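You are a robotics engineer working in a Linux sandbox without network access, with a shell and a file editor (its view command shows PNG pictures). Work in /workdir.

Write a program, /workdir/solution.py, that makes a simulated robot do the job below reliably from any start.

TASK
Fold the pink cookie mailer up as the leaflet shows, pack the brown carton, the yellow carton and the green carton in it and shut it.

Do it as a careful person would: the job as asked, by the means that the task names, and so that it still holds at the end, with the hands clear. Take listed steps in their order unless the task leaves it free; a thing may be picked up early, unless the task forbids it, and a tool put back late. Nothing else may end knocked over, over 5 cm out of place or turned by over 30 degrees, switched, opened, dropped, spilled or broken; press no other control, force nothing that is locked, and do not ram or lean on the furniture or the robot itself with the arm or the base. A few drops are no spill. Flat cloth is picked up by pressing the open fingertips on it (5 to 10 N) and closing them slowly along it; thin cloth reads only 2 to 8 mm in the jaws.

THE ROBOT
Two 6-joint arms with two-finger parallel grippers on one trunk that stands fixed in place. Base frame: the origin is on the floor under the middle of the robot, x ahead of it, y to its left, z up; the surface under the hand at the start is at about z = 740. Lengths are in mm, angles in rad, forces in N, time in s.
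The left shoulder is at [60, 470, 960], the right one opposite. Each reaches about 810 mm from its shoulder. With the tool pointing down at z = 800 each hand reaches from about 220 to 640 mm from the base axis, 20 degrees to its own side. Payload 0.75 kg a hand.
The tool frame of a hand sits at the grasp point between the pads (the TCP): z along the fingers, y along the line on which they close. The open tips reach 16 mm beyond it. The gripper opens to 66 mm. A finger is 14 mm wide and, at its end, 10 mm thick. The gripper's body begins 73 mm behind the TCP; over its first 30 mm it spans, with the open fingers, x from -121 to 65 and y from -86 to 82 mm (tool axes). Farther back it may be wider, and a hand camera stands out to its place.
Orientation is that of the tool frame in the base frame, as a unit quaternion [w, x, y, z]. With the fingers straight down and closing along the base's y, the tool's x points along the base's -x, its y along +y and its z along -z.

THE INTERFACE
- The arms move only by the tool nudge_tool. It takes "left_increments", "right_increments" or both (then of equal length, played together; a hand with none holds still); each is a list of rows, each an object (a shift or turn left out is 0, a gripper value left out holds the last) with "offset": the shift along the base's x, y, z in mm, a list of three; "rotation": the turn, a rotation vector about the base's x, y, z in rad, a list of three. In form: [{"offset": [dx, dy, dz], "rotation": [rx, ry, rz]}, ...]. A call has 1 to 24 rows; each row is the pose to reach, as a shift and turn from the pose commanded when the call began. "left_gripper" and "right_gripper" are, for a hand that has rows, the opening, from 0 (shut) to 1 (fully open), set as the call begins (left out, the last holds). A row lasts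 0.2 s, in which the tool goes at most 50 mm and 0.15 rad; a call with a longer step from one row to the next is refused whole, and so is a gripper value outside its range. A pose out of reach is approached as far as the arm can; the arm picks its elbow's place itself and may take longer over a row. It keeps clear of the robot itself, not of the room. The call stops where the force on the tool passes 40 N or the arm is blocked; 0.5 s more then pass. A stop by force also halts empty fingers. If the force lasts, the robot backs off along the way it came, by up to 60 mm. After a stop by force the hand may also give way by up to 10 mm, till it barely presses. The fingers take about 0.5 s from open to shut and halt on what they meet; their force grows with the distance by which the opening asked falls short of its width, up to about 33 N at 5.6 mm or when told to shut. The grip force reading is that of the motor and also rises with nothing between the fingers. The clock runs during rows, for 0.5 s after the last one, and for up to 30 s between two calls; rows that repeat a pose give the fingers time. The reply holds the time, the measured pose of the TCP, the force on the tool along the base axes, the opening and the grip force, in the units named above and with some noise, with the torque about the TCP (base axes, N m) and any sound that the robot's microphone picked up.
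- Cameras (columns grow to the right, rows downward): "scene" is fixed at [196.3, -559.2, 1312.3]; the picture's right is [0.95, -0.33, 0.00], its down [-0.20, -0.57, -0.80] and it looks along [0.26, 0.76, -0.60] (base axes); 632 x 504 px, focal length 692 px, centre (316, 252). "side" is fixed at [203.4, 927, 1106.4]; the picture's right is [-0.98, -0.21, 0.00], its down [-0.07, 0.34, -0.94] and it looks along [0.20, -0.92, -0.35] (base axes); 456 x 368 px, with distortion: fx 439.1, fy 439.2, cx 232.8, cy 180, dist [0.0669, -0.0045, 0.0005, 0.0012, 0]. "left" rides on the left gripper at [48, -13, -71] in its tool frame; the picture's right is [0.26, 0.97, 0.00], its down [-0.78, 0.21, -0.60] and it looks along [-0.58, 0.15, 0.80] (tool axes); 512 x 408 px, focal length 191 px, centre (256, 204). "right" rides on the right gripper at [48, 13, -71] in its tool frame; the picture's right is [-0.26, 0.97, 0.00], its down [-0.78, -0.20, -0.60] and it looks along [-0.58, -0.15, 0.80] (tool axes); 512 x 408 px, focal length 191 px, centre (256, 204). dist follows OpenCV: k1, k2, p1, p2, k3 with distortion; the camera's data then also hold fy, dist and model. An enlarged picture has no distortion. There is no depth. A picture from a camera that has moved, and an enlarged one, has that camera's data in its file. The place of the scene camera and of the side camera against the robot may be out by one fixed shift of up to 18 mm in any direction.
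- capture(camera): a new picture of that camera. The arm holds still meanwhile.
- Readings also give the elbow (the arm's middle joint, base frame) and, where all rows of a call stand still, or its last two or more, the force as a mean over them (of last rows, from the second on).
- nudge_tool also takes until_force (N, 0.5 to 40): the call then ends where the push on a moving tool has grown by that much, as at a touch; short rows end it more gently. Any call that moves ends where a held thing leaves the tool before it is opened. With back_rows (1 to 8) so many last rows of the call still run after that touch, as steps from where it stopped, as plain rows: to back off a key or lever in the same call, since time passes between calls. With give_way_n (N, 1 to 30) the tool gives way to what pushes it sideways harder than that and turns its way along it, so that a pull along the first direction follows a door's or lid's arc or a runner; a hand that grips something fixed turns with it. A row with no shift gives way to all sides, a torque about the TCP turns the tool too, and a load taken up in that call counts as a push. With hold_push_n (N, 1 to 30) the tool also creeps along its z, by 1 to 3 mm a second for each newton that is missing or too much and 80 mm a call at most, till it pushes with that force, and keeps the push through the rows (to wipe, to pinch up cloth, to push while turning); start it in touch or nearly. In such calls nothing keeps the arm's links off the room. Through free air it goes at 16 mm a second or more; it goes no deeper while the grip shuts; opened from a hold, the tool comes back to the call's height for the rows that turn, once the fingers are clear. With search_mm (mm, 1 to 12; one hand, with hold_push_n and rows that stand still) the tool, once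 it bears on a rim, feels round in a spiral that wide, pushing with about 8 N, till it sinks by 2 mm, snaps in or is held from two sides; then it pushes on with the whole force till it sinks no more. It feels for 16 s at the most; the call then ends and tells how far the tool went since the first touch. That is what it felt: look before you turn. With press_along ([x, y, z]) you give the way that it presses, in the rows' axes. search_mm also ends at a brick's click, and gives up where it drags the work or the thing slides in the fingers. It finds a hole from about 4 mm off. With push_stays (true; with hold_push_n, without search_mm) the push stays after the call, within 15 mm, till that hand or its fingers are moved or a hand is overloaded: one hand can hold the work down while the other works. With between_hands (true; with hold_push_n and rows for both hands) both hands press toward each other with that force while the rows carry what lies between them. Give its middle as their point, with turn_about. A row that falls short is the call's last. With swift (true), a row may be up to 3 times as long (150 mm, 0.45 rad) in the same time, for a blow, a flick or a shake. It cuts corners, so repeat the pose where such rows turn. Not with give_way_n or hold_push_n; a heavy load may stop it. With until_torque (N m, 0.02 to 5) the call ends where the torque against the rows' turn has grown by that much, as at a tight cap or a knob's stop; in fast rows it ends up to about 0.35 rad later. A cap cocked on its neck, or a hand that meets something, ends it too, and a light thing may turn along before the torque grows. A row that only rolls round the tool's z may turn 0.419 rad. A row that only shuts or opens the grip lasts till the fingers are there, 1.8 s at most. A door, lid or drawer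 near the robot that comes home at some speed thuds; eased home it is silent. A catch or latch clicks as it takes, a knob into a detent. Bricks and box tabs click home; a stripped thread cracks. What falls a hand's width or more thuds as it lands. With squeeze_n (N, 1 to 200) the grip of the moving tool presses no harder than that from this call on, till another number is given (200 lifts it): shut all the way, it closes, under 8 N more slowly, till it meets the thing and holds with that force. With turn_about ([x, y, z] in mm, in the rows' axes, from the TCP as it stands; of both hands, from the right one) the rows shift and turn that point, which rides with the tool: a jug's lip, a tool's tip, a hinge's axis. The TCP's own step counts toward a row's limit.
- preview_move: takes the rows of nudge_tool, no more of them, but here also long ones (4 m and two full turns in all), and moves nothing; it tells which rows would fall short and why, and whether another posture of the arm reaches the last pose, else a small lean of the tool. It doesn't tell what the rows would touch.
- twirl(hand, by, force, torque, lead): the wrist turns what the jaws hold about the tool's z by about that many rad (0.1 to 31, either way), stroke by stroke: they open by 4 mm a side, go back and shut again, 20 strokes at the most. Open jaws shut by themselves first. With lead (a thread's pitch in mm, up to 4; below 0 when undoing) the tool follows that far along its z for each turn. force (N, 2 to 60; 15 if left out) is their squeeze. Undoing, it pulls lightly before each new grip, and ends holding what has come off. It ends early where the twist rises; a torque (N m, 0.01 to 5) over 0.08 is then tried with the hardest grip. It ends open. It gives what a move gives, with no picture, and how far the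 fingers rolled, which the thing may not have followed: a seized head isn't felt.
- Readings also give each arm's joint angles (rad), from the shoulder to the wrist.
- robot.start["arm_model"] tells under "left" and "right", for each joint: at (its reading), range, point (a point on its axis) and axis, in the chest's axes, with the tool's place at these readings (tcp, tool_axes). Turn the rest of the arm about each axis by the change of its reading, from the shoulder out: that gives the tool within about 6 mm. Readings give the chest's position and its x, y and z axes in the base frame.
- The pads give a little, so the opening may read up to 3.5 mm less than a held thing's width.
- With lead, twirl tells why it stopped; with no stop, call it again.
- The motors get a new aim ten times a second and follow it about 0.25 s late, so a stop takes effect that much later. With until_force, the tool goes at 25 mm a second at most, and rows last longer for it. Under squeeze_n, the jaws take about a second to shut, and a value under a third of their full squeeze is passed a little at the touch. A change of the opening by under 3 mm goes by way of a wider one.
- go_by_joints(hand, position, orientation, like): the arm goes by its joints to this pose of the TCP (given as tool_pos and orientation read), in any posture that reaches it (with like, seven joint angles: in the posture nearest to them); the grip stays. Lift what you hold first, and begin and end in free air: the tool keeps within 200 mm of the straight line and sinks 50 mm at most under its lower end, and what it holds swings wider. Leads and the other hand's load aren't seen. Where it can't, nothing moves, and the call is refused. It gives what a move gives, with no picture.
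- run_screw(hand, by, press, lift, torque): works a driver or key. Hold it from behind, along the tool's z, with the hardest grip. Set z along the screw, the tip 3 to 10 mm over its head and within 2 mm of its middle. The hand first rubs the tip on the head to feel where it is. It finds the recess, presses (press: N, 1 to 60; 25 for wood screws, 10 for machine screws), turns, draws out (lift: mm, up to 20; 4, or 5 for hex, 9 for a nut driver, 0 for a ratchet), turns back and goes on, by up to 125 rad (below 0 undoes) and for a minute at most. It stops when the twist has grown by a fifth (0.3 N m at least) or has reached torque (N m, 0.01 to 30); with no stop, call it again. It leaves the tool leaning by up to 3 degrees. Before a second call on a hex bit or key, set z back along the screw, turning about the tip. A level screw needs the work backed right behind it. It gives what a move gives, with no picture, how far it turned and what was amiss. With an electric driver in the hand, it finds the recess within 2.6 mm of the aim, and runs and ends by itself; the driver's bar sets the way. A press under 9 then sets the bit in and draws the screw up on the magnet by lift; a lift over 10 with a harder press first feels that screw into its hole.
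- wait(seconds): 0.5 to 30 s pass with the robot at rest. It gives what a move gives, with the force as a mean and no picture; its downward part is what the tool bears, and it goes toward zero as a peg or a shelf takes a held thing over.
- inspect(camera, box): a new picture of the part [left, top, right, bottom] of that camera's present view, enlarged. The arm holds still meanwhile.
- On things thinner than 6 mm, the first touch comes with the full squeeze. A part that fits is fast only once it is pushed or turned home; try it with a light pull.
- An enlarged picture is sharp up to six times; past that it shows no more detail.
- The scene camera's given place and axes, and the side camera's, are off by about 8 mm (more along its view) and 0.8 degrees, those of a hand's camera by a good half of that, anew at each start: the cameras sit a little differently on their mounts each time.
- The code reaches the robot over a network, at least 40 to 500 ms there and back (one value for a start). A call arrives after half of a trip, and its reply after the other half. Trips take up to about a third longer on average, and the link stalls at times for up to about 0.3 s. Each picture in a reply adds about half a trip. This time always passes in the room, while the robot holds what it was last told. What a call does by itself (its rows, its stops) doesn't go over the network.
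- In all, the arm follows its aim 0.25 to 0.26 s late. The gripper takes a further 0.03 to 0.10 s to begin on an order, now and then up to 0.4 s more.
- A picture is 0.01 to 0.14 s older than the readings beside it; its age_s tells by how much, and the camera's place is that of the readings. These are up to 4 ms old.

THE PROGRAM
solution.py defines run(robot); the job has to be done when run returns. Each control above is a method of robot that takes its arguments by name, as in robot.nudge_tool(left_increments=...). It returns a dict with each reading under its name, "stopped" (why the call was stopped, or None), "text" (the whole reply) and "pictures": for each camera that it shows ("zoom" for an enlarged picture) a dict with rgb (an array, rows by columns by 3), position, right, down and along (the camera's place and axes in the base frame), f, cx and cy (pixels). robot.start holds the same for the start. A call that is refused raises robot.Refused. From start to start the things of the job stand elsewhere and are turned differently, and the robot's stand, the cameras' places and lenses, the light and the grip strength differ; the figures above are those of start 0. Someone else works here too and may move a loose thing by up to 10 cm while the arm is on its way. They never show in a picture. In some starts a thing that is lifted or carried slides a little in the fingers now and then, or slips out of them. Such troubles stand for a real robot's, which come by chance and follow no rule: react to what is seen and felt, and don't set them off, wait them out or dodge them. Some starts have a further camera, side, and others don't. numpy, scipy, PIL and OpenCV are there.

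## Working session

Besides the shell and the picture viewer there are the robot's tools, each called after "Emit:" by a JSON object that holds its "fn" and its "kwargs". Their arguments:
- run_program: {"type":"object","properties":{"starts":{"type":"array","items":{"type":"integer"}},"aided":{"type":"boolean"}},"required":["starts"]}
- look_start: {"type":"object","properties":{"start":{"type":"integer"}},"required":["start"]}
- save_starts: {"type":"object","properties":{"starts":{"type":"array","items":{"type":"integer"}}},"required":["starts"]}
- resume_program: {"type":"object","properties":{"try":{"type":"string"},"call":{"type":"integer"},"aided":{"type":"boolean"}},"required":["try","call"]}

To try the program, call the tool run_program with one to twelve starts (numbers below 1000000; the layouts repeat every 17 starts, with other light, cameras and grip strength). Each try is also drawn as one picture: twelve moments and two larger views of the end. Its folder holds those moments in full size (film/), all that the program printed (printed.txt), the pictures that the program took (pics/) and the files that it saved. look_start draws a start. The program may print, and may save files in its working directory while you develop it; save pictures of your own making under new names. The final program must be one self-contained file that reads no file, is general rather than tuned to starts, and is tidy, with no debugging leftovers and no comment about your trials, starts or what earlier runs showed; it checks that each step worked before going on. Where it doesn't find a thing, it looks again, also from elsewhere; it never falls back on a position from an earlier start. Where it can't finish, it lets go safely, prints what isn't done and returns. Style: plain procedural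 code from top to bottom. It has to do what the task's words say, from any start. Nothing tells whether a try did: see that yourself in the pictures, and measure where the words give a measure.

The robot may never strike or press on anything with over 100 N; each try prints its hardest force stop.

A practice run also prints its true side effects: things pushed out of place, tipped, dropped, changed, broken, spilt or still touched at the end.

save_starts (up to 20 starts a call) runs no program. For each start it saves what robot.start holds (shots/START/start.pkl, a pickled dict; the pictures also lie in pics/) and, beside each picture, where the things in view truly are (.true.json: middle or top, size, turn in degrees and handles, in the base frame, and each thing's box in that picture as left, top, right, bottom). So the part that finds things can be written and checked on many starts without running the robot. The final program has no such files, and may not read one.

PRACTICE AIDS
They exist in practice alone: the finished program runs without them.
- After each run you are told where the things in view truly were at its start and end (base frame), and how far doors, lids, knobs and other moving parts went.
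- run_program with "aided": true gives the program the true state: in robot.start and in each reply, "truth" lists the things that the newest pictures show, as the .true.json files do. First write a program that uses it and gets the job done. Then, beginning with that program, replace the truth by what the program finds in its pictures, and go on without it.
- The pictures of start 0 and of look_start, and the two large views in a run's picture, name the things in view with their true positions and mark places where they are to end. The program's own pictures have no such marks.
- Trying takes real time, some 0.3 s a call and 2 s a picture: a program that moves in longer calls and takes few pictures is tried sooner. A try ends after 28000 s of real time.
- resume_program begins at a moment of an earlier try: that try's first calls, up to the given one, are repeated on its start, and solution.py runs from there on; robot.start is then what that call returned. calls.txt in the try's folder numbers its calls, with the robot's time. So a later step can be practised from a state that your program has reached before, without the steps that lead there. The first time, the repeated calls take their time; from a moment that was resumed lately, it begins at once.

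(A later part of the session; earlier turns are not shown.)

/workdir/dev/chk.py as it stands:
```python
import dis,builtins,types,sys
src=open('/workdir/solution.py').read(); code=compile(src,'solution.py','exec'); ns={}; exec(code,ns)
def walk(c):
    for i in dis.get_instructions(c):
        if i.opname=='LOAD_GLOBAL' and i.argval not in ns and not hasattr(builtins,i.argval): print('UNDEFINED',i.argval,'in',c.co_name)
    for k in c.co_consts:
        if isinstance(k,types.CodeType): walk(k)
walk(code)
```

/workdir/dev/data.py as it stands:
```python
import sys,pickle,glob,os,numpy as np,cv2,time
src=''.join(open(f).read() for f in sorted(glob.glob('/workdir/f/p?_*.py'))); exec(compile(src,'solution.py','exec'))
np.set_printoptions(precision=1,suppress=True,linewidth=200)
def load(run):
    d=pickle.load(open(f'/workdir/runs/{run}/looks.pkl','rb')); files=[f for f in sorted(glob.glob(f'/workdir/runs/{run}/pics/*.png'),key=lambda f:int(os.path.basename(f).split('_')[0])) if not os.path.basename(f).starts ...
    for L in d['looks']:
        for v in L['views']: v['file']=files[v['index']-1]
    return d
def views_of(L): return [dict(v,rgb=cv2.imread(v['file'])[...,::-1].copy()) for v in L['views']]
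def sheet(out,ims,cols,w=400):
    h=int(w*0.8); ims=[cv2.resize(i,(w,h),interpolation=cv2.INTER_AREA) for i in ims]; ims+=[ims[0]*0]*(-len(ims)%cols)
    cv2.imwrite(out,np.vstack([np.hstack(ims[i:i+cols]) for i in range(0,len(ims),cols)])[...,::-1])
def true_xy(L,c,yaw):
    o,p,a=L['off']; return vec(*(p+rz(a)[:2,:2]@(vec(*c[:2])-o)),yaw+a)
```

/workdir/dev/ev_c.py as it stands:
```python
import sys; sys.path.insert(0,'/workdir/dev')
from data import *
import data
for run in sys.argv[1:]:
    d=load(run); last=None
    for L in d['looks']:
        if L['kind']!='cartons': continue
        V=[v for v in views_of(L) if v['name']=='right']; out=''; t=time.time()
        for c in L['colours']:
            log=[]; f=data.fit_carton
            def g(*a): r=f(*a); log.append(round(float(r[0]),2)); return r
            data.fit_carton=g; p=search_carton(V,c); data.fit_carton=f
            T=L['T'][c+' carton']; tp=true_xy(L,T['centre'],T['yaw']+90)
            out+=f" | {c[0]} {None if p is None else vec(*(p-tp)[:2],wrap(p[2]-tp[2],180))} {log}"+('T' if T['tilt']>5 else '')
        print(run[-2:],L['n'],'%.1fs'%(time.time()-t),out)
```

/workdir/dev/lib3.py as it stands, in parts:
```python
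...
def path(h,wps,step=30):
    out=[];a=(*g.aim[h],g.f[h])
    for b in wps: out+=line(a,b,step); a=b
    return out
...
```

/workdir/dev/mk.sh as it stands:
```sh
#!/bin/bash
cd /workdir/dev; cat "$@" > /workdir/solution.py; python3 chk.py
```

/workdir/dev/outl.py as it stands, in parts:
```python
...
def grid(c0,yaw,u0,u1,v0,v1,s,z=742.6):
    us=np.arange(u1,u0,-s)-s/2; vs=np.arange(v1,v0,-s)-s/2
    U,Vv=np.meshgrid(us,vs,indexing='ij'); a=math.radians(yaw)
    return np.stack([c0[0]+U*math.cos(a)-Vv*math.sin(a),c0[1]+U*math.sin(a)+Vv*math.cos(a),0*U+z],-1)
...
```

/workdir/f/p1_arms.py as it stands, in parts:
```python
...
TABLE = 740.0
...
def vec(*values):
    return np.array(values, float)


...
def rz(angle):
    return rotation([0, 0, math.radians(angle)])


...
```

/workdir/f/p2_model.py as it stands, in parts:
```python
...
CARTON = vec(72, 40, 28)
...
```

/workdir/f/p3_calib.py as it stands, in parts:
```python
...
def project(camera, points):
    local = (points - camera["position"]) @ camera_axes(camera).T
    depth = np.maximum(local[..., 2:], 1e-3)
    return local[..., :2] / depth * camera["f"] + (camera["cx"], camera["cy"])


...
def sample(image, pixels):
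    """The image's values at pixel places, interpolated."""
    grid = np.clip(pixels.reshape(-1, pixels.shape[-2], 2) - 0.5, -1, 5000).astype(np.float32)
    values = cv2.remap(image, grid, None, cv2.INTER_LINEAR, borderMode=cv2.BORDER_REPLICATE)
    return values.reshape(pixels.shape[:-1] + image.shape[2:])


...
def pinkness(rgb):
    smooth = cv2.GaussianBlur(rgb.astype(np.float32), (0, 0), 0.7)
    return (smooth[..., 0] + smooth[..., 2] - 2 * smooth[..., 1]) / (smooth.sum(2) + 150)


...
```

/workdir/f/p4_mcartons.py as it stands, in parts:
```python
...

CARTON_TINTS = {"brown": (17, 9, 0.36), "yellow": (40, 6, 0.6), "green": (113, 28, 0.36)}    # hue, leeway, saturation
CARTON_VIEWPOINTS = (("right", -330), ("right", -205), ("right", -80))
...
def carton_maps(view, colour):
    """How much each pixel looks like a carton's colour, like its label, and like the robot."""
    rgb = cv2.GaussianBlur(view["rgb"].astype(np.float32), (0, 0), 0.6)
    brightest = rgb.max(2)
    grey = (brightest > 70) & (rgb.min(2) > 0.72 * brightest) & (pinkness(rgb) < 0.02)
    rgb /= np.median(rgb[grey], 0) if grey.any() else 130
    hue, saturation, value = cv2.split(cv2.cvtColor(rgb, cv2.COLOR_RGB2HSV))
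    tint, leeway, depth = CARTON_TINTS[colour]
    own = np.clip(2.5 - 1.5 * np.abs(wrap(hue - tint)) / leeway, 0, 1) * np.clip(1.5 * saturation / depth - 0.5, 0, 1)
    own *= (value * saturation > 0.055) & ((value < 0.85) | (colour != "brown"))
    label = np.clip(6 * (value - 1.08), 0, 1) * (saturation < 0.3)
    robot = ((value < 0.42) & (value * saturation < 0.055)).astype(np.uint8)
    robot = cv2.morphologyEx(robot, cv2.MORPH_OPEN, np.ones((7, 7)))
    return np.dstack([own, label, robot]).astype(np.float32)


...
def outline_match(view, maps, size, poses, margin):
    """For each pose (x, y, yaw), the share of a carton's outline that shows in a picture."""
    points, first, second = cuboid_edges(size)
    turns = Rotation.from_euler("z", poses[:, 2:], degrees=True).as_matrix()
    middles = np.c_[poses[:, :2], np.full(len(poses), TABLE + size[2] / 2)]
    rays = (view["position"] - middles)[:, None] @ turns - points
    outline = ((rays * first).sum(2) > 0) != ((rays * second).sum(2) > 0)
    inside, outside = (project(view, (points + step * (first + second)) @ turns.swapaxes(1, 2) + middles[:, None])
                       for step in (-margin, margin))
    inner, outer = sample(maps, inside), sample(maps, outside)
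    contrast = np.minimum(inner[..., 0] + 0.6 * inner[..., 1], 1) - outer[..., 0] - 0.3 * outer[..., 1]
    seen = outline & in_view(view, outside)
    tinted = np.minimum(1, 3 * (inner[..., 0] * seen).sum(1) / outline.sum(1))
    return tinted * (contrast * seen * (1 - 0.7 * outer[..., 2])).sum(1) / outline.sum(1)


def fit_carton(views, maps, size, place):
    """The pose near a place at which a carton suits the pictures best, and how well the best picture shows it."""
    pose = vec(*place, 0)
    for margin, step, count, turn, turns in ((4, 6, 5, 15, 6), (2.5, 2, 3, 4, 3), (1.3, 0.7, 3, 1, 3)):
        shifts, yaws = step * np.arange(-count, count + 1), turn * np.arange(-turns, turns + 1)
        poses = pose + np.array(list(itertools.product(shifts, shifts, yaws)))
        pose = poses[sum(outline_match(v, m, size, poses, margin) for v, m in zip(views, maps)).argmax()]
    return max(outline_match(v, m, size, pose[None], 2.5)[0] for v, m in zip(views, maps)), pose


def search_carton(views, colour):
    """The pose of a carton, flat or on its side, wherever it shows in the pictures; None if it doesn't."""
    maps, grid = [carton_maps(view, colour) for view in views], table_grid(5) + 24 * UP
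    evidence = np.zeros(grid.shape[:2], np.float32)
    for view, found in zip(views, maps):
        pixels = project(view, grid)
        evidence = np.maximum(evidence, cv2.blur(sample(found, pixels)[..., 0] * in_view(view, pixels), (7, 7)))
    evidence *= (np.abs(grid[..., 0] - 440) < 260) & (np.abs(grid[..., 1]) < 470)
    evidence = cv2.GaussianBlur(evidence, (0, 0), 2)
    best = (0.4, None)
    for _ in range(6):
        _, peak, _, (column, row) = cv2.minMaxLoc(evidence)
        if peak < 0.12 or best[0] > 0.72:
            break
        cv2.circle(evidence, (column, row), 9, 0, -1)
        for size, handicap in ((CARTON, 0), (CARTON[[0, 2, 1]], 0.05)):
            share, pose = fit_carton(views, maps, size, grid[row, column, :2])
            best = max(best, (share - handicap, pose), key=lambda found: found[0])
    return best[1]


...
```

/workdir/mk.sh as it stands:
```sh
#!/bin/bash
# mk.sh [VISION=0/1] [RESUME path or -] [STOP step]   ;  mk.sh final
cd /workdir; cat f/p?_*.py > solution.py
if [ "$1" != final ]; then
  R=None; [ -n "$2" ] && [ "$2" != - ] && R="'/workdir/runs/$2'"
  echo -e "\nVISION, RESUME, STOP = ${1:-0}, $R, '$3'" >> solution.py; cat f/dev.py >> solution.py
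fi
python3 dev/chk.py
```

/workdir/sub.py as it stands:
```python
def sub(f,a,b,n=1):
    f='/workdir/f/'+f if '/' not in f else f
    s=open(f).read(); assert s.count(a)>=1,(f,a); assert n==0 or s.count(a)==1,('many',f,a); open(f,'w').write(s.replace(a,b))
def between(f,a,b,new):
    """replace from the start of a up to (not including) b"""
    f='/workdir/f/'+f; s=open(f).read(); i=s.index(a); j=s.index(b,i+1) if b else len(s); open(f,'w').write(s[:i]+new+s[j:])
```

```bash
cd /workdir; (timeout 300 python3 dev/mock2.py 12 > /tmp/m12.txt 2>&1 &) ; python3 dev/ev_c.py 102_start8 102_start9 102_start0 102_start12
```

```text
t8 54 3.6s  | b [ 129.6 -250.5   10. ] [0.37, 0.48, 0.43, 0.37, 0.41, 0.43, 0.45, 0.49, 0.37, 0.49, 0.3, 0.21] | y [ 0.  -0.4 -0. ] [0.86, 0.56] | g [ 1.4 -0.3 -2. ] [0.83, 0.86]
t8 58 0.3s  | g [-0.6 -3.3 -0. ] [0.77, 0.49]
t8 78 4.1s  | b [ 101.6 -248.1   10. ] [0.46, 0.44, 0.28, 0.27, 0.54, 0.41, 0.39, 0.5, 0.35, 0.34, 0.35, 0.5] | y [ 0.   0.9 -0. ] [0.86, 0.56] | g [ 0.8 -0.4  1. ] [0.63, 0.6, 0.63, 0.59, 0.62, 0.61]
t8 81 0.3s  | b [ 1.5 -0.8 -1. ] [0.7, 0.5]
t8 101 4.2s  | b [ 2.6 -4.7 -1. ] [0.4, 0.57, 0.41, 0.36, 0.48, 0.52, 0.47, 0.21, 0.4, 0.46, 0.25, 0.19] | y [ 0.1 -0.4 -1. ] [0.83, 0.56] | g [ 0.8 -1.4  1. ] [0.65, 0.58, 0.65, 0.59, 0.66, 0.63]
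t8 105 0.3s  | y [-1.3 -2.5 -0. ] [0.95, 0.57]
t8 123 5.3s  | b [ 3.6 -4.  -1. ] [0.42, 0.59, 0.36, 0.31, 0.45, 0.43, 0.34, 0.31, 0.41, 0.46, 0.14, 0.31] | y [-1.2  1.4  4. ] [0.5, 0.66, 0.5, 0.65, 0.27, 0.36, 0.14, 0.2, 0.11, 0.11, 0.15, 0.17]T | g [ 0.8 -0.4  1. ] [0.65, 0.59, 0.69, 0.62]
t8 126 0.3s  | y [-0.1 -0.3  1. ] [0.45, 0.92]T
t8 142 5.5s  | b [-5.2 -4.  -1. ] [0.43, 0.53, 0.34, 0.43, 0.43, 0.39, 0.38, 0.47, 0.27, 0.3, 0.27, 0.28] | y [-0.2  0.4  2. ] [0.49, 0.66, 0.45, 0.68, 0.23, 0.39, 0.16, 0.23, 0.11, 0.1, 0.15, 0.19]T | g [ 1.5 -0.7 -3. ] [0.66, 0.61, 0.66, 0.62, 0.66, 0.63]
t8 145 0.3s  | y [-0.1  0.4  1. ] [0.49, 0.92]T
t8 159 5.4s  | b [ 2.3 -4.  -1. ] [0.42, 0.58, 0.34, 0.32, 0.5, 0.49, 0.37, 0.43, 0.33, 0.32, 0.22, 0.3] | y [-0.2 -0.3 -0. ] [0.46, 0.67, 0.44, 0.67, 0.16, 0.23, 0.3, 0.38, 0.11, 0.11, 0.16, 0.18]T | g [ 1.2 -1.7 -0. ] [0.66, 0.59, 0.66, 0.6, 0.65, 0.59]
t8 162 0.3s  | y [ 0.6 -0.   1. ] [0.48, 0.93]T
t8 179 5.5s  | b [ 3.6 -4.  -0. ] [0.4, 0.58, 0.52, 0.48, 0.31, 0.3, 0.49, 0.4, 0.27, 0.36, 0.23, 0.25] | y [-0.2  0.1  1. ] [0.47, 0.67, 0.25, 0.32, 0.16, 0.22, 0.11, 0.11, 0.36, 0.69, 0.15, 0.2]T | g [ 2.1  0.  -3. ] [0.64, 0.61, 0.66, 0.62, 0.66, 0.62]
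t8 183 0.3s  | y [-2.1 -3.3 -0. ] [0.45, 1.0]T
t8 200 5.6s  | b [  99.9 -130.    -2. ] [0.4, 0.58, 0.34, 0.27, 0.54, 0.39, 0.39, 0.49, 0.55, 0.18, 0.2, 0.27] | y [-0.5  1.1  2. ] [0.45, 0.66, 0.13, 0.22, 0.11, 0.1, 0.3, 0.35, 0.34, 0.68, 0.16, 0.19]T | g [ 1.5 -1.8 -0. ] [0.65, 0.62, 0.65, 0.63, 0.64, 0.6]
t9 54 3.1s  | b [-3.6  6.1  0.7] [0.41, 0.34] | y [ 0.1 -1.1 -0.3] [0.91, 0.68] | g [-2.6 -0.5 -2.3] [0.23, 0.22, 0.2, 0.28, 0.24, 0.22, 0.62, 0.4, 0.07, 0.1, 0.24, 0.22]
t9 57 0.3s  | g [-2.9  2.1 -0.3] [0.86, 0.6]
t9 74 3.3s  | b None [0.4, 0.34] | y [-1.9 -1.1 -0.3] [0.88, 0.7] | g [-2.4 -1.6  1.7] [0.25, 0.26, 0.24, 0.21, 0.37, 0.7, 0.18, 0.21, 0.23, 0.2, 0.09, 0.1]
t9 78 0.3s  | b [-3.6 -0.4 -2.3] [0.64, 0.34]
t9 95 3.7s  | b [-3.6 -1.3 -0.3] [0.48, 0.59, 0.49, 0.59] | y [-0.6 -1.1 -0.3] [0.91, 0.69] | g [-3.2 -1.6 -1.3] [0.2, 0.26, 0.25, 0.25, 0.26, 0.23, 0.47, 0.51, 0.14, 0.14, 0.07, 0.1]
t9 98 0.3s  | y [ 1.  -1.1 -1.3] [0.91, 0.44]
t9 117 3.7s  | b [-3.6 -1.3 -0.3] [0.5, 0.6, 0.49, 0.6] | y [-3.4 -1.4 -1.3] [0.79, 0.62] | g [-3.9 -2.8 -2.3] [0.24, 0.28, 0.24, 0.23, 0.16, 0.23, 0.53, 0.74, 0.1, 0.11, 0.1, 0.11]
12 51 4.6s  | b [3.4 0.6 1.4] [0.87, 0.6] | y [3.6 1.4 1.4] [0.72, 0.61, 0.18, 0.22, 0.14, 0.17, 0.15, 0.22, 0.09, 0.06, 0.13, 0.11] | g [2.6 0.6 7.4] [0.51, 0.38, 0.13, 0.11, 0.18, 0.19, 0.1, 0.13, 0.15, 0.15, 0.51, 0.37]
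12 54 0.3s  | g [ 3.6 -1.   0.4] [0.89, 0.58]
12 72 1.6s  | b [ 5.1  0.6 -0.6] [0.88, 0.76] | y [ 4.3  1.4 -0.6] [0.81, 0.44] | g [4.  2.4 0.4] [0.85, 0.69]
12 75 0.3s  | y [ 4.2 -1.4 -0.6] [0.82, 0.47]
12 93 3.1s  | b [ 4.1 -0.1 -0.6] [0.87, 0.74] | y [ 2.6  0.1 -0.6] [0.66, 0.61, 0.18, 0.17, 0.19, 0.21, 0.14, 0.16, 0.09, 0.1, 0.13, 0.12] | g [3.3 1.8 1.4] [0.85, 0.68]
12 96 0.3s  | b [1.2 4.9 1.4] [0.85, 0.29]
12 115 3.1s  | b [ 3.  -1.6 -5.6] [0.56, 0.65, 0.27, 0.33, 0.56, 0.69, 0.27, 0.33, 0.53, 0.72] | y [5.4 1.9 0.4] [0.82, 0.64] | g [3.9 2.5 0.4] [0.83, 0.68]
```

```bash
cd /workdir; cat > dev/vb.py <<'E'
import sys; sys.path.insert(0,'/workdir/dev')
from data import *
ims=[]
for run,n in (('102_start8',54),('102_start8',101),('102_start9',74),('102_start12',115)):
    d=load(run)
    for L in d['looks']:
        if L['kind']=='cartons' and L['n']==n:
            T=L['T']['brown carton']; tp=true_xy(L,T['centre'],T['yaw']+90)
            for v in views_of(L):
                if v['name']!='right': continue
                c=project(v,vec(*tp[:2],754)); x,y=np.clip(c.astype(int),(50,40),(462,368))
                m=carton_maps(v,'brown'); ims+=[cv2.resize(v['rgb'][y-40:y+40,x-50:x+50],None,fx=3,fy=3,interpolation=cv2.INTER_CUBIC),cv2.resize((m[y-40:y+40,x-50:x+50]*255).astype(np.uint8),None,fx=3,fy=3)]
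sheet('v/b.png',ims,4,300)
E
python3 dev/vb.py; cat /tmp/m12.txt | tail -40
```

```text
397 shut_side ('left',) 
      roll_side:1381<shut_side:1438 l:plate-r:cam 14@14/15 l:rail-r:cam 14@11/15
   fr right_back_wall:1400<shut_side:1443 r:finger-Rfrontear -1@3/4 r:tip-Rfrontear -1@2/4
   fr shut_side:1448 r:tip-Rfrontear -5@0/10 r:finger-Rwing -3@0/10 r:tip-back -1@0/10 r:tip-Rbackear 0@0/10
486 shut_side ('right',) 
   fr pinch_front:1128<shut_side:1437 l:finger-Ltop 2@5/6
      roll_side:1381<shut_side:1438 l:cam-r:rail 11@11/15 l:cam-r:plate 11@13/15
      click_side:1409<shut_side:1444 l:cam-r:plate 15@0/3
560 pack ('brown', 45.5) 
   REACH pack:1588 right 5 7 [1.13, 1.13, 0.62, -0.3, 1.27, -1.94]
   REACH release_carton:1533<pack:1589 right 0 1 [1.13, 1.15, 0.62, -0.3, 1.25, -1.94]
   REACH pack:1591 right 0 5 [1.13, 1.13, 0.62, -0.3, 1.27, -1.94]
612 pack ('yellow', -45.5) 
661 pack ('green', 0) 
      release_carton:1533<pack:1589 r:tip-brown 1@0/1 r:tip-yellow 1@0/1
711 fold_flaps ('left',) 
   fr fold_tuck:1645<fold_flaps:1679 l:tip-tuck -5@0/6
   fr fold_wing:1660<fold_flaps:1682 l:finger-Lwing 2@8/9
779 fold_flaps ('right',) 
   fr fold_wing:1660<fold_flaps:1682 r:finger-Rwing 2@8/9
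826 lower_lid () 
   fr lower_lid:1716 l:finger-front -2@0/1 l:tip-front 2@0/1
      lower_lid:1718 r:body-tuck -19@18/19 r:rail-tuck -13@13/19 r:rail-lid -11@18/19 r:cam-Rwing -9@18/19
      lower_lid:1719 r:body-tuck -15@0/18 r:rail-tuck -13@2/18 r:cam-Rwing -8@0/18 r:rail-lid -7@0/18
853 lead_tuck_in () 
   fr lead_tuck_in:1749 r:finger-lid -4@3/4 r:finger-back -4@3/4 r:tip-back -2@3/4 r:rail-lid -1@3/4
      lead_tuck_in:1756 r:rail-lid -1@0/5 r:rail-Rwing 0@0/5
      lead_tuck_in:1756 r:rail-lid -1@0/5 r:rail-Rwing 0@0/5
      lead_tuck_in:1756 r:rail-lid -1@0/2 r:rail-Rwing 0@0/2
      lead_tuck_in:1756 r:rail-lid -1@0/2 r:rail-Rwing 0@0/2
      lead_tuck_in:1756 r:rail-lid -1@0/2 r:rail-Rwing 0@0/2 l:rail-tuck 0@0/2
      lead_tuck_in:1756 r:rail-lid -1@0/3 r:rail-Rwing 0@0/3
      lead_tuck_in:1756 r:rail-lid -1@0/3 r:rail-Rwing 0@0/3
      lead_tuck_in:1761 r:rail-lid -1@5/6 r:rail-Rwing 0@5/6
886 press_lid () 
      press_lid:1782 l:rail-lid -5@10/11 l:rail-tuck -1@10/11 l:rail-Lwing -0@10/11
      press_lid:1783 l:rail-lid -6@1/2 l:rail-tuck -1@1/2 l:rail-Lwing -1@1/2
      press_lid:1784 l:rail-lid -5@0/11 l:rail-tuck -0@0/11 l:rail-Lwing 0@0/11
The mailer is folded, packed and shut.
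mock time 910 s, calls 529, pics 167
```

View /workdir/v/b.png

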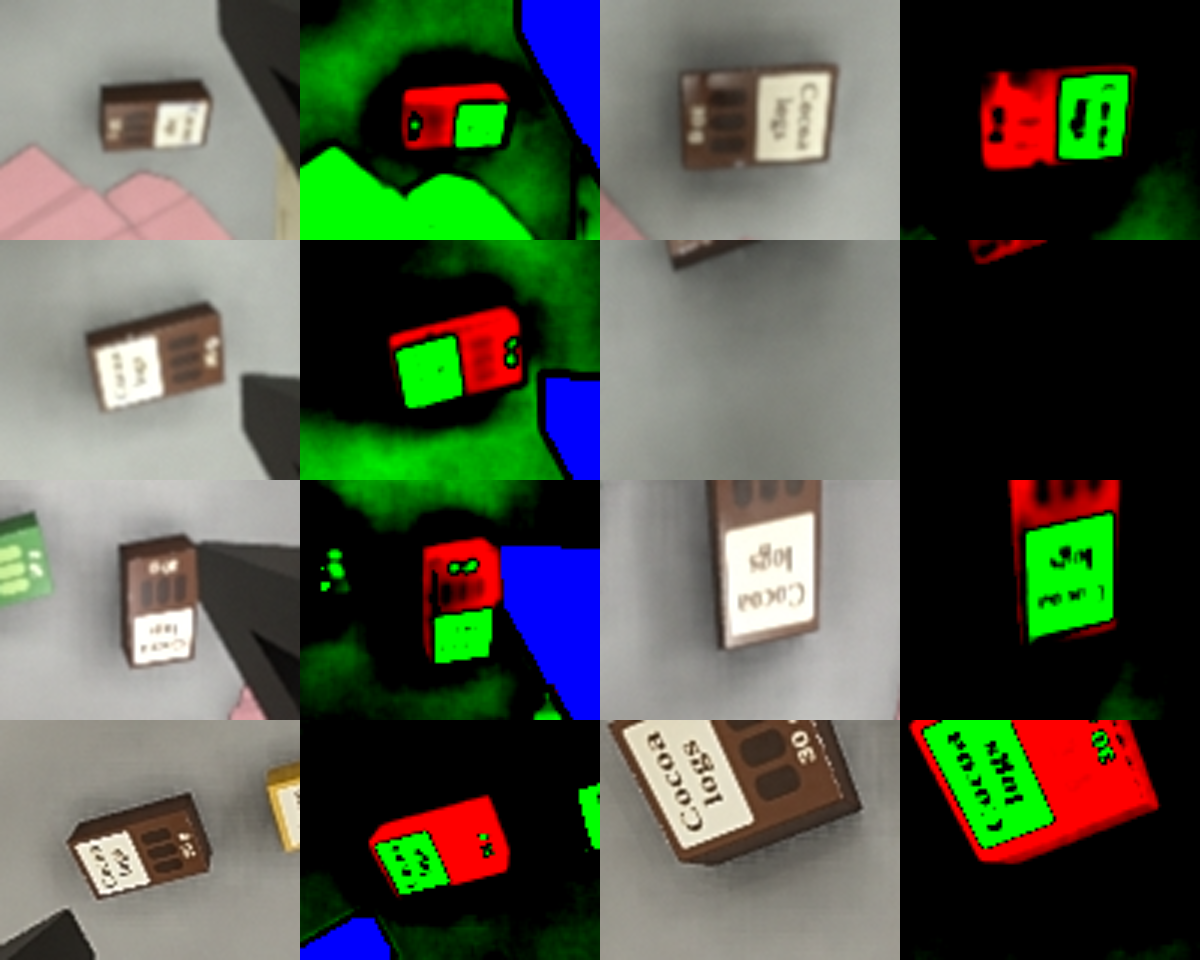

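```bash
cd /workdir; python3 - <<'E'
from sub import *
f='p4_mcartons.py'
sub(f,'"brown": (17, 9, 0.36)','"brown": (14, 8, 0.27)')
between(f,'    label = np.clip(6','    robot = ((value','''    label = np.clip(8 * (value - 1.16), 0, 1) * (saturation < 0.3) * (pinkness(rgb * 130) < 0.03)
    kernel = cv2.getStructuringElement(cv2.MORPH_ELLIPSE, (round(view["f"] / 80) * 2 + 1,) * 2)
    solid = cv2.morphologyEx(np.maximum(own, label).astype(np.float32), cv2.MORPH_CLOSE, kernel)
''')
sub(f,'np.dstack([own, label, robot])','np.dstack([own, label, robot, solid])')
sub(f,'like its label, and like the robot."""','like its label, like the robot, and like the carton."""')
sub(f,'np.minimum(inner[..., 0] + 0.6 * inner[..., 1], 1) - outer[..., 0] - 0.3 * outer[..., 1]','inner[..., 3] - outer[..., 0] - 0.5 * outer[..., 1]')
between(f,'    return max(outline_match(v, m, size, pose[None], 2.5)','def search_carton','''    top = np.array(list(itertools.product(np.linspace(-30, 30, 9), (-12, -6, 0, 6, 12), [size[2]])))
    top = top @ rz(pose[2]).T + vec(*pose[:2], TABLE)
    labelled = [min(1, 5 * sample(m, project(v, top))[:, 1].mean()) for v, m in zip(views, maps)]
    return max(outline_match(v, m, size, pose[None], 2.5)[0] * (0.65 + 0.35 * label * (size[2] < size[1]))
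               for v, m, label in zip(views, maps, labelled)), pose


''')
sub(f,'''        for size, handicap in ((CARTON, 0), (CARTON[[0, 2, 1]], 0.05)):
            share, pose = fit_carton(views, maps, size, grid[row, column, :2])
            best = max(best, (share - handicap, pose), key=lambda found: found[0])
''','''        for size in (CARTON, CARTON[[0, 2, 1]]):
            best = max(best, fit_carton(views, maps, size, grid[row, column, :2]), key=lambda found: found[0])
''')
E
python3 dev/ev_c.py 102_start8 102_start9 102_start0 102_start12 | cut -c1-260
```

```text
t8 54 1.6s  | b [-2.2  0.  -1. ] [0.67, 0.42, 0.66, 0.43, 0.28, 0.06, 0.03, 0.03] | y [-0.7 -1.1 -0. ] [0.93, 0.41] | g [ 1.5 -0.3 -1. ] [0.85, 0.59]
t8 58 0.3s  | g [-0.6 -3.3 -0. ] [0.92, 0.44]
t8 78 2.1s  | b [-0.7  0.6 -1. ] [0.75, 0.39] | y [-0.6  0.3  1. ] [0.93, 0.39] | g [ 0.5 -0.4  1. ] [0.7, 0.43, 0.69, 0.42, 0.69, 0.42]
t8 81 0.3s  | b [ 1.6 -1.1 -0. ] [1.0, 0.45]
t8 101 1.9s  | b [ 0.6  0.1 -1. ] [0.53, 0.46, 0.26, 0.18, 0.52, 0.45] | y [ 0.1  0.3 -0. ] [0.91, 0.41] | g [ 1.2 -1.1 -0. ] [0.73, 0.45]
t8 105 0.2s  | y [-2.  -2.4 -0. ] [1.0, 0.43]
t8 123 2.6s  | b [ 1.   1.1 -1. ] [0.54, 0.47, 0.13, 0.16, 0.55, 0.46] | y [-1.2  1.   4. ] [0.33, 0.43, 0.33, 0.43, 0.18, 0.24, 0.09, 0.14, 0.08, 0.08, 0.1, 0.11]T | g [ 0.8 -0.4  1. ] [0.69, 0.44, 0.73, 0.44]
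t8 126 0.4s  | y [-0.2 -0.3  1. ] [0.54, 0.6, 0.55, 0.58, 0.29, 0.58]T
t8 142 2.8s  | b [ 1.   0.1 -1. ] [0.58, 0.47, 0.25, 0.17, 0.55, 0.47] | y [-0.2 -0.   2. ] [0.32, 0.44, 0.29, 0.44, 0.16, 0.24, 0.11, 0.14, 0.08, 0.07, 0.11, 0.12]T | g [ 1.5 -1.4  1. ] [0.71, 0.42, 0.75, 0.44]
t8 145 0.4s  | y [-0.1  0.4  1. ] [0.55, 0.61, 0.3, 0.6, 0.59, 0.46]T
t8 159 2.5s  | b [ 0.3  1.1 -0. ] [0.54, 0.48, 0.23, 0.16, 0.57, 0.48] | y [-0.2 -0.3  1. ] [0.32, 0.44, 0.29, 0.43, 0.11, 0.14, 0.2, 0.22, 0.08, 0.08, 0.11, 0.12]T | g [ 0.9 -1.7 -0. ] [0.72, 0.42, 0.72, 0.43]
t8 162 0.4s  | y [ 0.6 -0.   1. ] [0.58, 0.61, 0.3, 0.6, 0.54, 0.47]T
t8 179 2.8s  | b [ 1.   1.1 -1. ] [0.54, 0.47, 0.23, 0.17, 0.55, 0.46] | y [-0.2  0.1  1. ] [0.31, 0.44, 0.16, 0.22, 0.11, 0.15, 0.08, 0.08, 0.29, 0.45, 0.11, 0.11]T | g [ 1.5 -1.1  1. ] [0.7, 0.43, 0.71, 0.43, 0.71, 0.42]
t8 183 0.4s  | y [-2.1 -3.3 -0. ] [0.3, 0.65, 0.3, 0.65, 0.14, 0.65]T
t8 200 2.8s  | b [ 1.   1.1 -1. ] [0.54, 0.48, 0.25, 0.21, 0.54, 0.47] | y [-0.5  1.1  2. ] [0.29, 0.44, 0.09, 0.15, 0.08, 0.07, 0.2, 0.23, 0.29, 0.44, 0.11, 0.11]T | g [ 0.9 -1.7  1. ] [0.68, 0.44, 0.68, 0.43, 0.68, 0.43]
t9 54 1.9s  | b [-4.2  0.3 -1.3] [0.49, 0.33] | y [ 0.1 -1.1 -0.3] [0.96, 0.47] | g [-2.6 -0.5 -1.3] [0.17, 0.17, 0.14, 0.17, 0.17, 0.16, 0.64, 0.3, 0.08, 0.09, 0.19, 0.16]
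t9 57 0.2s  | g [-2.9  2.2 -0.3] [0.97, 0.47]
t9 74 1.9s  | b [-5.6  0.3 -1.3] [0.46, 0.32] | y [-1.9 -1.8  0.7] [0.96, 0.48] | g [-3.8  2.6  0.7] [0.17, 0.18, 0.18, 0.16, 0.66, 0.51, 0.13, 0.16, 0.17, 0.14, 0.07, 0.07]
t9 78 0.2s  | b [-4.2 -0.3 -1.3] [0.93, 0.47]
t9 95 2.1s  | b [-3.5  3.1 -0.3] [0.65, 0.5, 0.62, 0.5] | y [-0.6 -1.1 -0.3] [0.97, 0.48] | g [-3.9 -1.6 -1.3] [0.14, 0.18, 0.19, 0.18, 0.19, 0.16, 0.53, 0.5, 0.11, 0.11, 0.05, 0.08]
t9 98 0.2s  | y [-0.2 -1.1 -1.3] [1.0, 0.32]
t9 117 2.1s  | b [-4.2  3.1 -1.3] [0.66, 0.5, 0.64, 0.5] | y [-3.4 -2.1  0.7] [0.82, 0.42] | g [-3.9 -1.6 -1.3] [0.16, 0.2, 0.18, 0.17, 0.14, 0.17, 0.6, 0.52, 0.08, 0.08, 0.05, 0.09]
12 51 1.9s  | b [ 2.7  0.6 -0.6] [0.98, 0.45] | y [ 3.6  0.7 -0.6] [0.79, 0.37] | g [2.2 1.  7.4] [0.44, 0.25, 0.11, 0.08, 0.13, 0.14, 0.1, 0.1, 0.11, 0.08, 0.45, 0.25]
12 54 0.2s  | g [ 2.8 -1.7  0.4] [0.98, 0.46]
12 72 1.1s  | b [ 4.8  0.6 -0.6] [0.98, 0.5] | y [ 4.3  1.4 -0.6] [0.89, 0.41] | g [3.9 2.5 0.4] [0.89, 0.49]
12 75 0.2s  | y [ 4.2 -1.4 -0.6] [0.94, 0.38]
12 93 1.0s  | b [ 4.1 -0.1 -0.6] [0.98, 0.5] | y [ 2.6  0.1 -0.6] [0.76, 0.46] | g [3.3 1.8 1.4] [0.87, 0.47]
12 96 0.2s  | b [1.2 4.3 1.4] [0.99, 0.47]
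12 115 1.0s  | b [ 3.7  0.  -1.6] [0.86, 0.51] | y [ 5.4  1.2 -1.6] [0.88, 0.46] | g [3.9 2.5 0.4] [0.85, 0.47]
```

```bash
cd /workdir; sed -i 's/best = (0.4, None)/best = (0.36, None)/' f/p4_mcartons.py; ./mk.sh 0; head -30 /tmp/m12.txt | cut -c1-170
```

```text
13 set_aside ('green', 'yellow', 'brown') 
45 set_aside ('yellow', 'brown') 
81 set_aside ('brown',) 
110 slide_blank () {'brown': [500.0, -250.0, 0.0], 'yellow': [380.0, -250.0, 0.0], 'green': [290.0, -250.0, 0.0]}
137 raise_front_and_back () 
      carry:1107<raise_front_and_back:1258 r:rail-stand 9@7/8
   fr raise_front_and_back:1272 l:d405-leaflet 10@5/6
      raise_front_and_back:1279 r:rail-stand 7@8/9
254 crease_front () 
      crease_front:1301 l:plate-r:rail 12@15/18
      crease_front:1304 l:plate-r:rail 11@1/11
288 fold_ears ('left',) 
342 fold_ears ('right',) 
397 shut_side ('left',) 
      roll_side:1381<shut_side:1438 l:plate-r:cam 14@14/15 l:rail-r:cam 14@11/15
   fr right_back_wall:1400<shut_side:1443 r:finger-Rfrontear -1@3/4 r:tip-Rfrontear -1@2/4
   fr shut_side:1448 r:tip-Rfrontear -5@0/10 r:finger-Rwing -3@0/10 r:tip-back -1@0/10 r:tip-Rbackear 0@0/10
486 shut_side ('right',) 
   fr pinch_front:1128<shut_side:1437 l:finger-Ltop 2@5/6
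      roll_side:1381<shut_side:1438 l:cam-r:rail 11@11/15 l:cam-r:plate 11@13/15
      click_side:1409<shut_side:1444 l:cam-r:plate 15@0/3
560 pack ('brown', 45.5) 
   REACH pack:1588 right 5 7 [1.13, 1.13, 0.62, -0.3, 1.27, -1.94]
   REACH release_carton:1533<pack:1589 right 0 1 [1.13, 1.15, 0.62, -0.3, 1.25, -1.94]
   REACH pack:1591 right 0 5 [1.13, 1.13, 0.62, -0.3, 1.27, -1.94]
612 pack ('yellow', -45.5) 
661 pack ('green', 0) 
      release_carton:1533<pack:1589 r:tip-brown 1@0/1 r:tip-yellow 1@0/1
711 fold_flaps ('left',) 
   fr fold_tuck:1645<fold_flaps:1679 l:tip-tuck -5@0/6
```

Emit:
{"fn": "run_program", "kwargs": {"starts": [12,0,8,9,13,16,1,7], "aided": true}}

```text
start 12: the program ran to its end; ended at 616 s after 305 calls; force stops 0; side effects: none; picture: runs/103_start12/film.png
truly, at the start (base frame, mm): pink cookie mailer middle [359.0, 110.0, 741.0], turned -81.0 degrees; brown carton middle [499.0, -126.0, 754.0], turned -180.0 degrees; pink cookie mailer inside top [363.0, 111.0, 743.0], turned -81.0 degrees; yellow carton middle [381.0, -163.0, 754.0], turned 39.0 degrees; green carton middle [273.0, -218.0, 754.0], turned 24.0 degrees; orange star disc middle [368.0, -436.0, 760.0], turned -90.0 degrees; blue clover disc middle [448.0, -436.0, 760.0], turned -90.0 degrees; pink cookie mailer right inner wall middle [386.0, -74.0, 741.0], turned to -0.0 degrees (shut 90.0, open 0.0); wooden disc rest middle [368.0, -436.0, 749.0], turned -90.0 degrees; yellow flower disc middle [288.0, -436.0, 760.0], turned -90.0 degrees; pink cookie mailer right wall top middle [382.0, -43.0, 741.0], turned to -0.0 degrees (shut 90.0, open 0.0); pink cookie mailer front wall middle [279.0, 99.0, 741.0], turned to 0.0 degrees (shut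 90.0, open 0.0); red press knob middle [543.0, -436.0, 754.0], turned -90.0 degrees; pink cookie mailer left front ear middle [264.0, 210.0, 741.0], turned to -0.0 degrees (shut 90.0, open 0.0); pink cookie mailer right outer wall middle [377.0, -11.0, 741.0], turned to -0.0 degrees (shut 90.0, open 0.0); pink cookie mailer right front ear middle [297.0, -12.0, 741.0], turned to -0.0 degrees (shut 90.0, open 0.0)
truly, at the end (base frame, mm): pink cookie mailer middle [260.0, 51.0, 742.0], turned -89.0 degrees; brown carton middle [503.0, -244.0, 754.0], turned -89.0 degrees; pink cookie mailer inside top [264.0, 51.0, 743.0], turned -89.0 degrees; yellow carton middle [381.0, -247.0, 754.0], turned 92.0 degrees; green carton middle [287.0, -247.0, 754.0], turned 92.0 degrees; pink cookie mailer left front ear middle [223.0, 141.0, 773.0], turned to 89.3 degrees (shut 90.0, open 0.0); pink cookie mailer right front ear middle [204.0, -62.0, 768.0], turned to -1.4 degrees (shut 90.0, open 0.0); pink cookie mailer left back ear middle [321.0, 145.0, 775.0], turned to 82.9 degrees (shut 90.0, open 0.0); pink cookie mailer front wall middle [203.0, 50.0, 770.0], turned to 78.8 degrees (shut 90.0, open 0.0); pink cookie mailer left outer wall middle [258.0, 174.0, 742.0], turned to -0.0 degrees (shut 90.0, open 0.0); pink cookie mailer right outer wall middle [262.0, -71.0, 742.0], turned to 0.0 degrees (shut 90.0, open 0.0); pink cookie mailer left wall top middle [257.0, 206.0, 742.0], turned to 1.3 degrees (shut 90.0, open 0.0); pink cookie mailer right wall top middle [262.0, -104.0, 742.0], turned to -0.1 degrees (shut 90.0, open 0.0); pink cookie mailer left inner wall middle [257.0, 238.0, 742.0], turned to -0.1 degrees (shut 90.0, open 0.0); pink cookie mailer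 right inner wall middle [263.0, -135.0, 742.0], turned to 0.1 degrees (shut 90.0, open 0.0); pink cookie mailer right back ear middle [336.0, -60.0, 756.0], turned to 0.6 degrees (shut 90.0, open 0.0)
truly, parts that move: pink cookie mailer right inner wall turns from 90 (shut) to 0 (open) degrees: -0 at the start, -0 to 0.4 on the way, 0.1 at the end; pink cookie mailer right wall top turns from 90 (shut) to 0 (open) degrees: -0 at the start, -0.3 to -0 on the way, -0.1 at the end; pink cookie mailer front wall turns from 90 (shut) to 0 (open) degrees: 0 at the start, 0 to 141.8 on the way, 78.8 at the end; pink cookie mailer left front ear turns from 90 (shut) to 0 (open) degrees: -0 at the start, -39.1 to 153.9 on the way, 89.3 at the end; pink cookie mailer right outer wall turns from 90 (shut) to 0 (open) degrees: -0 at the start, -0 to 2.8 on the way, 0 at the end; pink cookie mailer right front ear turns from 90 (shut) to 0 (open) degrees: -0 at the start, -11.2 to -0 on the way, -1.4 at the end; pink cookie mailer left inner wall turns from 90 (shut) to 0 (open) degrees: -0 at the start, -0.1 to -0 on the way, -0.1 at the end; pink cookie mailer left wall top turns from 90 (shut) to 0 (open) degrees: -0 at the start, -0 to 1.3 on the way, 1.3 at the end
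cal 45 106.2 [366.8 105.2   7.5] off [ 7.8 -4.8] -1.5 ['left', 'right', 'scene', 'side']
112 t236 slide_blank |  [366.8 105.2   7.5]
131 t270 rfb |  [326.5 133.2  22.5]
203 t419 crease_front | front=55 back=74 [378.6  17.9   2.5]
   221 jump [378.6  17.9   2.5] -> [397.7  20.4  10.5] quick=False
221 t464 fold_ears left | front=84 back=74 lfe=-20 [397.7  20.4  10.5]
250 t530 rfb | front=84 back=34 lfe=90 lbe=83 [374.7  21.   -0.5]
   273 jump [292.  28. -14.] -> [283.3  47.3   2.5] quick=False
raise_front_and_back: the front wall has slipped from the fingers
282 t580 rfb | front=79 back=34 lfe=89 lbe=83 [278.1  39.5  -0.5]
   STOP 292 t596 raise_front_and_back:1253 r tip[-76.2 -65.   97.1]  can: row 6 (row 6: the arm would meet the robot's body; short by 11.0 mm and 0.052 rad)
raise_front_and_back: right hand out of reach, approached as far as the arm can: row 6
305 t613 rfb | front=79 back=33 lfe=89 lbe=83 [266.4  48.8  -0.5]
END 305 t613 real 20:50+1175 pics 103 | front=79 back=33 lfe=89 lbe=83 [266.4  48.8  -0.5]

start 0: the program ran to its end; ended at 807 s after 423 calls; force stops 2, the hardest at 44 N; side effects: none; picture: runs/103_start0/film.png
truly, at the start (base frame, mm): pink cookie mailer middle [286.0, 252.0, 741.0], turned -81.0 degrees; brown carton middle [331.0, -70.0, 754.0], turned 148.0 degrees; pink cookie mailer inside top [290.0, 253.0, 743.0], turned -81.0 degrees; yellow carton middle [350.0, -159.0, 754.0], turned 72.0 degrees; green carton middle [485.0, -68.0, 754.0], turned -68.0 degrees; pink cookie mailer back wall middle [365.0, 266.0, 741.0], turned to -0.0 degrees (shut 90.0, open 0.0); pink cookie mailer lid middle [443.0, 279.0, 741.0], turned to -0.0 degrees (shut 90.0, open 0.0); pink cookie mailer left lid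 wing middle [426.0, 380.0, 741.0], turned to 0.0 degrees (shut 90.0, open 0.0); pink cookie mailer left back ear middle [345.0, 376.0, 741.0], turned to 0.0 degrees (shut 90.0, open 0.0); pink cookie mailer tuck flap middle [517.0, 291.0, 741.0], turned to -0.0 degrees (shut 90.0, open 0.0); pink cookie mailer left outer wall middle [266.0, 373.0, 741.0], turned to -0.0 degrees (shut 90.0, open 0.0); pink cookie mailer right lid wing middle [460.0, 177.0, 741.0], turned to 0.0 degrees (shut 90.0, open 0.0); pink cookie mailer right back ear middle [382.0, 155.0, 741.0], turned to 0.0 degrees (shut 90.0, open 0.0); pink cookie mailer left wall top middle [260.0, 405.0, 741.0], turned to -0.0 degrees (shut 90.0, open 0.0); pink cookie mailer left inner wall middle [255.0, 436.0, 741.0], turned to -0.0 degrees (shut 90.0, open 0.0); pink cookie mailer right outer wall middle [306.0, 132.0, 741.0], turned to -0.0 degrees (shut 90.0, open 0.0)
truly, at the end (base frame, mm): pink cookie mailer middle [374.0, 17.0, 741.0], turned -90.0 degrees; brown carton middle [455.0, -255.0, 754.0], turned -90.0 degrees; pink cookie mailer inside top [378.0, 17.0, 743.0], turned -90.0 degrees; yellow carton middle [359.0, -255.0, 754.0], turned -90.0 degrees; green carton middle [544.0, -255.0, 754.0], turned -91.0 degrees; pink cookie mailer left inner wall middle [374.0, 122.0, 806.0], turned to 68.6 degrees (shut 90.0, open 0.0); pink cookie mailer left wall top middle [374.0, 147.0, 790.0], turned to 33.1 degrees (shut 90.0, open 0.0); pink cookie mailer right lid wing middle [470.0, -86.0, 840.0], turned to 1.3 degrees (shut 90.0, open 0.0); pink cookie mailer left lid wing middle [469.0, 121.0, 840.0], turned to 0.7 degrees (shut 90.0, open 0.0); pink cookie mailer left front ear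 middle [342.0, 109.0, 771.0], turned to 83.5 degrees (shut 90.0, open 0.0); pink cookie mailer right front ear middle [343.0, -76.0, 771.0], turned to 83.1 degrees (shut 90.0, open 0.0); pink cookie mailer left outer wall middle [374.0, 128.0, 764.0], turned to 51.4 degrees (shut 90.0, open 0.0); pink cookie mailer tuck flap middle [501.0, 18.0, 908.0], turned to -0.0 degrees (shut 90.0, open 0.0); pink cookie mailer left back ear middle [416.0, 109.0, 776.0], turned to 85.7 degrees (shut 90.0, open 0.0); pink cookie mailer right back ear middle [418.0, -78.0, 776.0], turned to 77.6 degrees (shut 90.0, open 0.0); pink cookie mailer lid middle [470.0, 18.0, 840.0], turned to 0.2 degrees (shut 90.0, open 0.0)
truly, parts that move: pink cookie mailer back wall turns from 90 (shut) to 0 (open) degrees: -0 at the start, -0 to 134 on the way, 65.6 at the end; pink cookie mailer lid turns from 90 (shut) to 0 (open) degrees: -0 at the start, -0.1 to 1.2 on the way, 0.2 at the end; pink cookie mailer left lid wing turns from 90 (shut) to 0 (open) degrees: 0 at the start, 0 to 1 on the way, 0.7 at the end; pink cookie mailer left back ear turns from 90 (shut) to 0 (open) degrees: 0 at the start, 0 to 151.5 on the way, 85.7 at the end; pink cookie mailer tuck flap turns from 90 (shut) to 0 (open) degrees: -0 at the start, -0 to -0 on the way, -0 at the end; pink cookie mailer left outer wall turns from 90 (shut) to 0 (open) degrees: -0 at the start, -1.1 to 90.5 on the way, 51.4 at the end; pink cookie mailer right lid wing turns from 90 (shut) to 0 (open) degrees: 0 at the start, 0 to 5.8 on the way, 1.3 at the end; pink cookie mailer right back ear turns from 90 (shut) to 0 (open) degrees: 0 at the start, 0 to 145.7 on the way, 77.6 at the end
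cal 48 125.7 [289.4 255.4   9.5] off [3.4 3.4] 0.5 ['left', 'right', 'scene', 'side']
118 t254 slide_blank |  [289.4 255.4   9.5]
137 t286 rfb |  [318.4 145.6  23.5]
   224 jump [375.  20.   0.] -> [393.5  22.3   7.5] quick=False
224 t449 crease_front | front=36 back=74 lfe=-4 [393.5  22.3   7.5]
   242 jump [393.5  22.3   7.5] -> [408.5  27.5  13.5] quick=False
242 t490 fold_ears left | front=85 back=74 lfe=-21 [408.5  27.5  13.5]
273 t553 fold_ears right | front=85 back=66 lfe=84 lbe=83 [378.5  20.2   0.5]
303 t614 shut_side left | front=86 back=67 lfe=83 lbe=83 rfe=85 rbe=84 [378.5  20.2   0.5]
359 t702 shut_side left | front=90 back=86 lfe=84 lbe=83 lo=48 lt=33 li=69 rfe=83 rbe=78 [368.5  25.1   0.5]
   STOP 379 t738 shut_side:1445 l tip[ 2.5 53.7 59.1] err[  4.9 -23. 
shut_side: stopped in row 2 (left hand): the force on the tool passed its limit at 41 N (the readings are from after the stop); the commanded pose is now the measured one
392 t756 shut_side left | front=90 back=71 lfe=84 lbe=86 lo=51 lt=33 li=68 rfe=83 rbe=78 [379.5  24.2   1.5]
   STOP 410 t790 roll_side:1386<shut_side:1443 l tip[ 3.  63.6 62.4] 
shut_side: stopped in row 15 (left hand): the force on the tool passed its limit at 44 N (the readings are from after the stop); the commanded pose is now the measured one
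423 t806 shut_side left | front=90 back=66 lfe=84 lbe=86 lo=51 lt=33 li=69 rfe=83 rbe=78 [379.5  21.2   0.5]
END 423 t806 real 20:50+1676 pics 126 | front=90 back=66 lfe=84 lbe=86 lo=51 lt=33 li=69 rfe=83 rbe=78 [379.5  21.2   0.5]

start 8: the program ran to its end; ended at 718 s after 392 calls; force stops 2, the hardest at 48 N; side effects: none; picture: runs/103_start8/film.png
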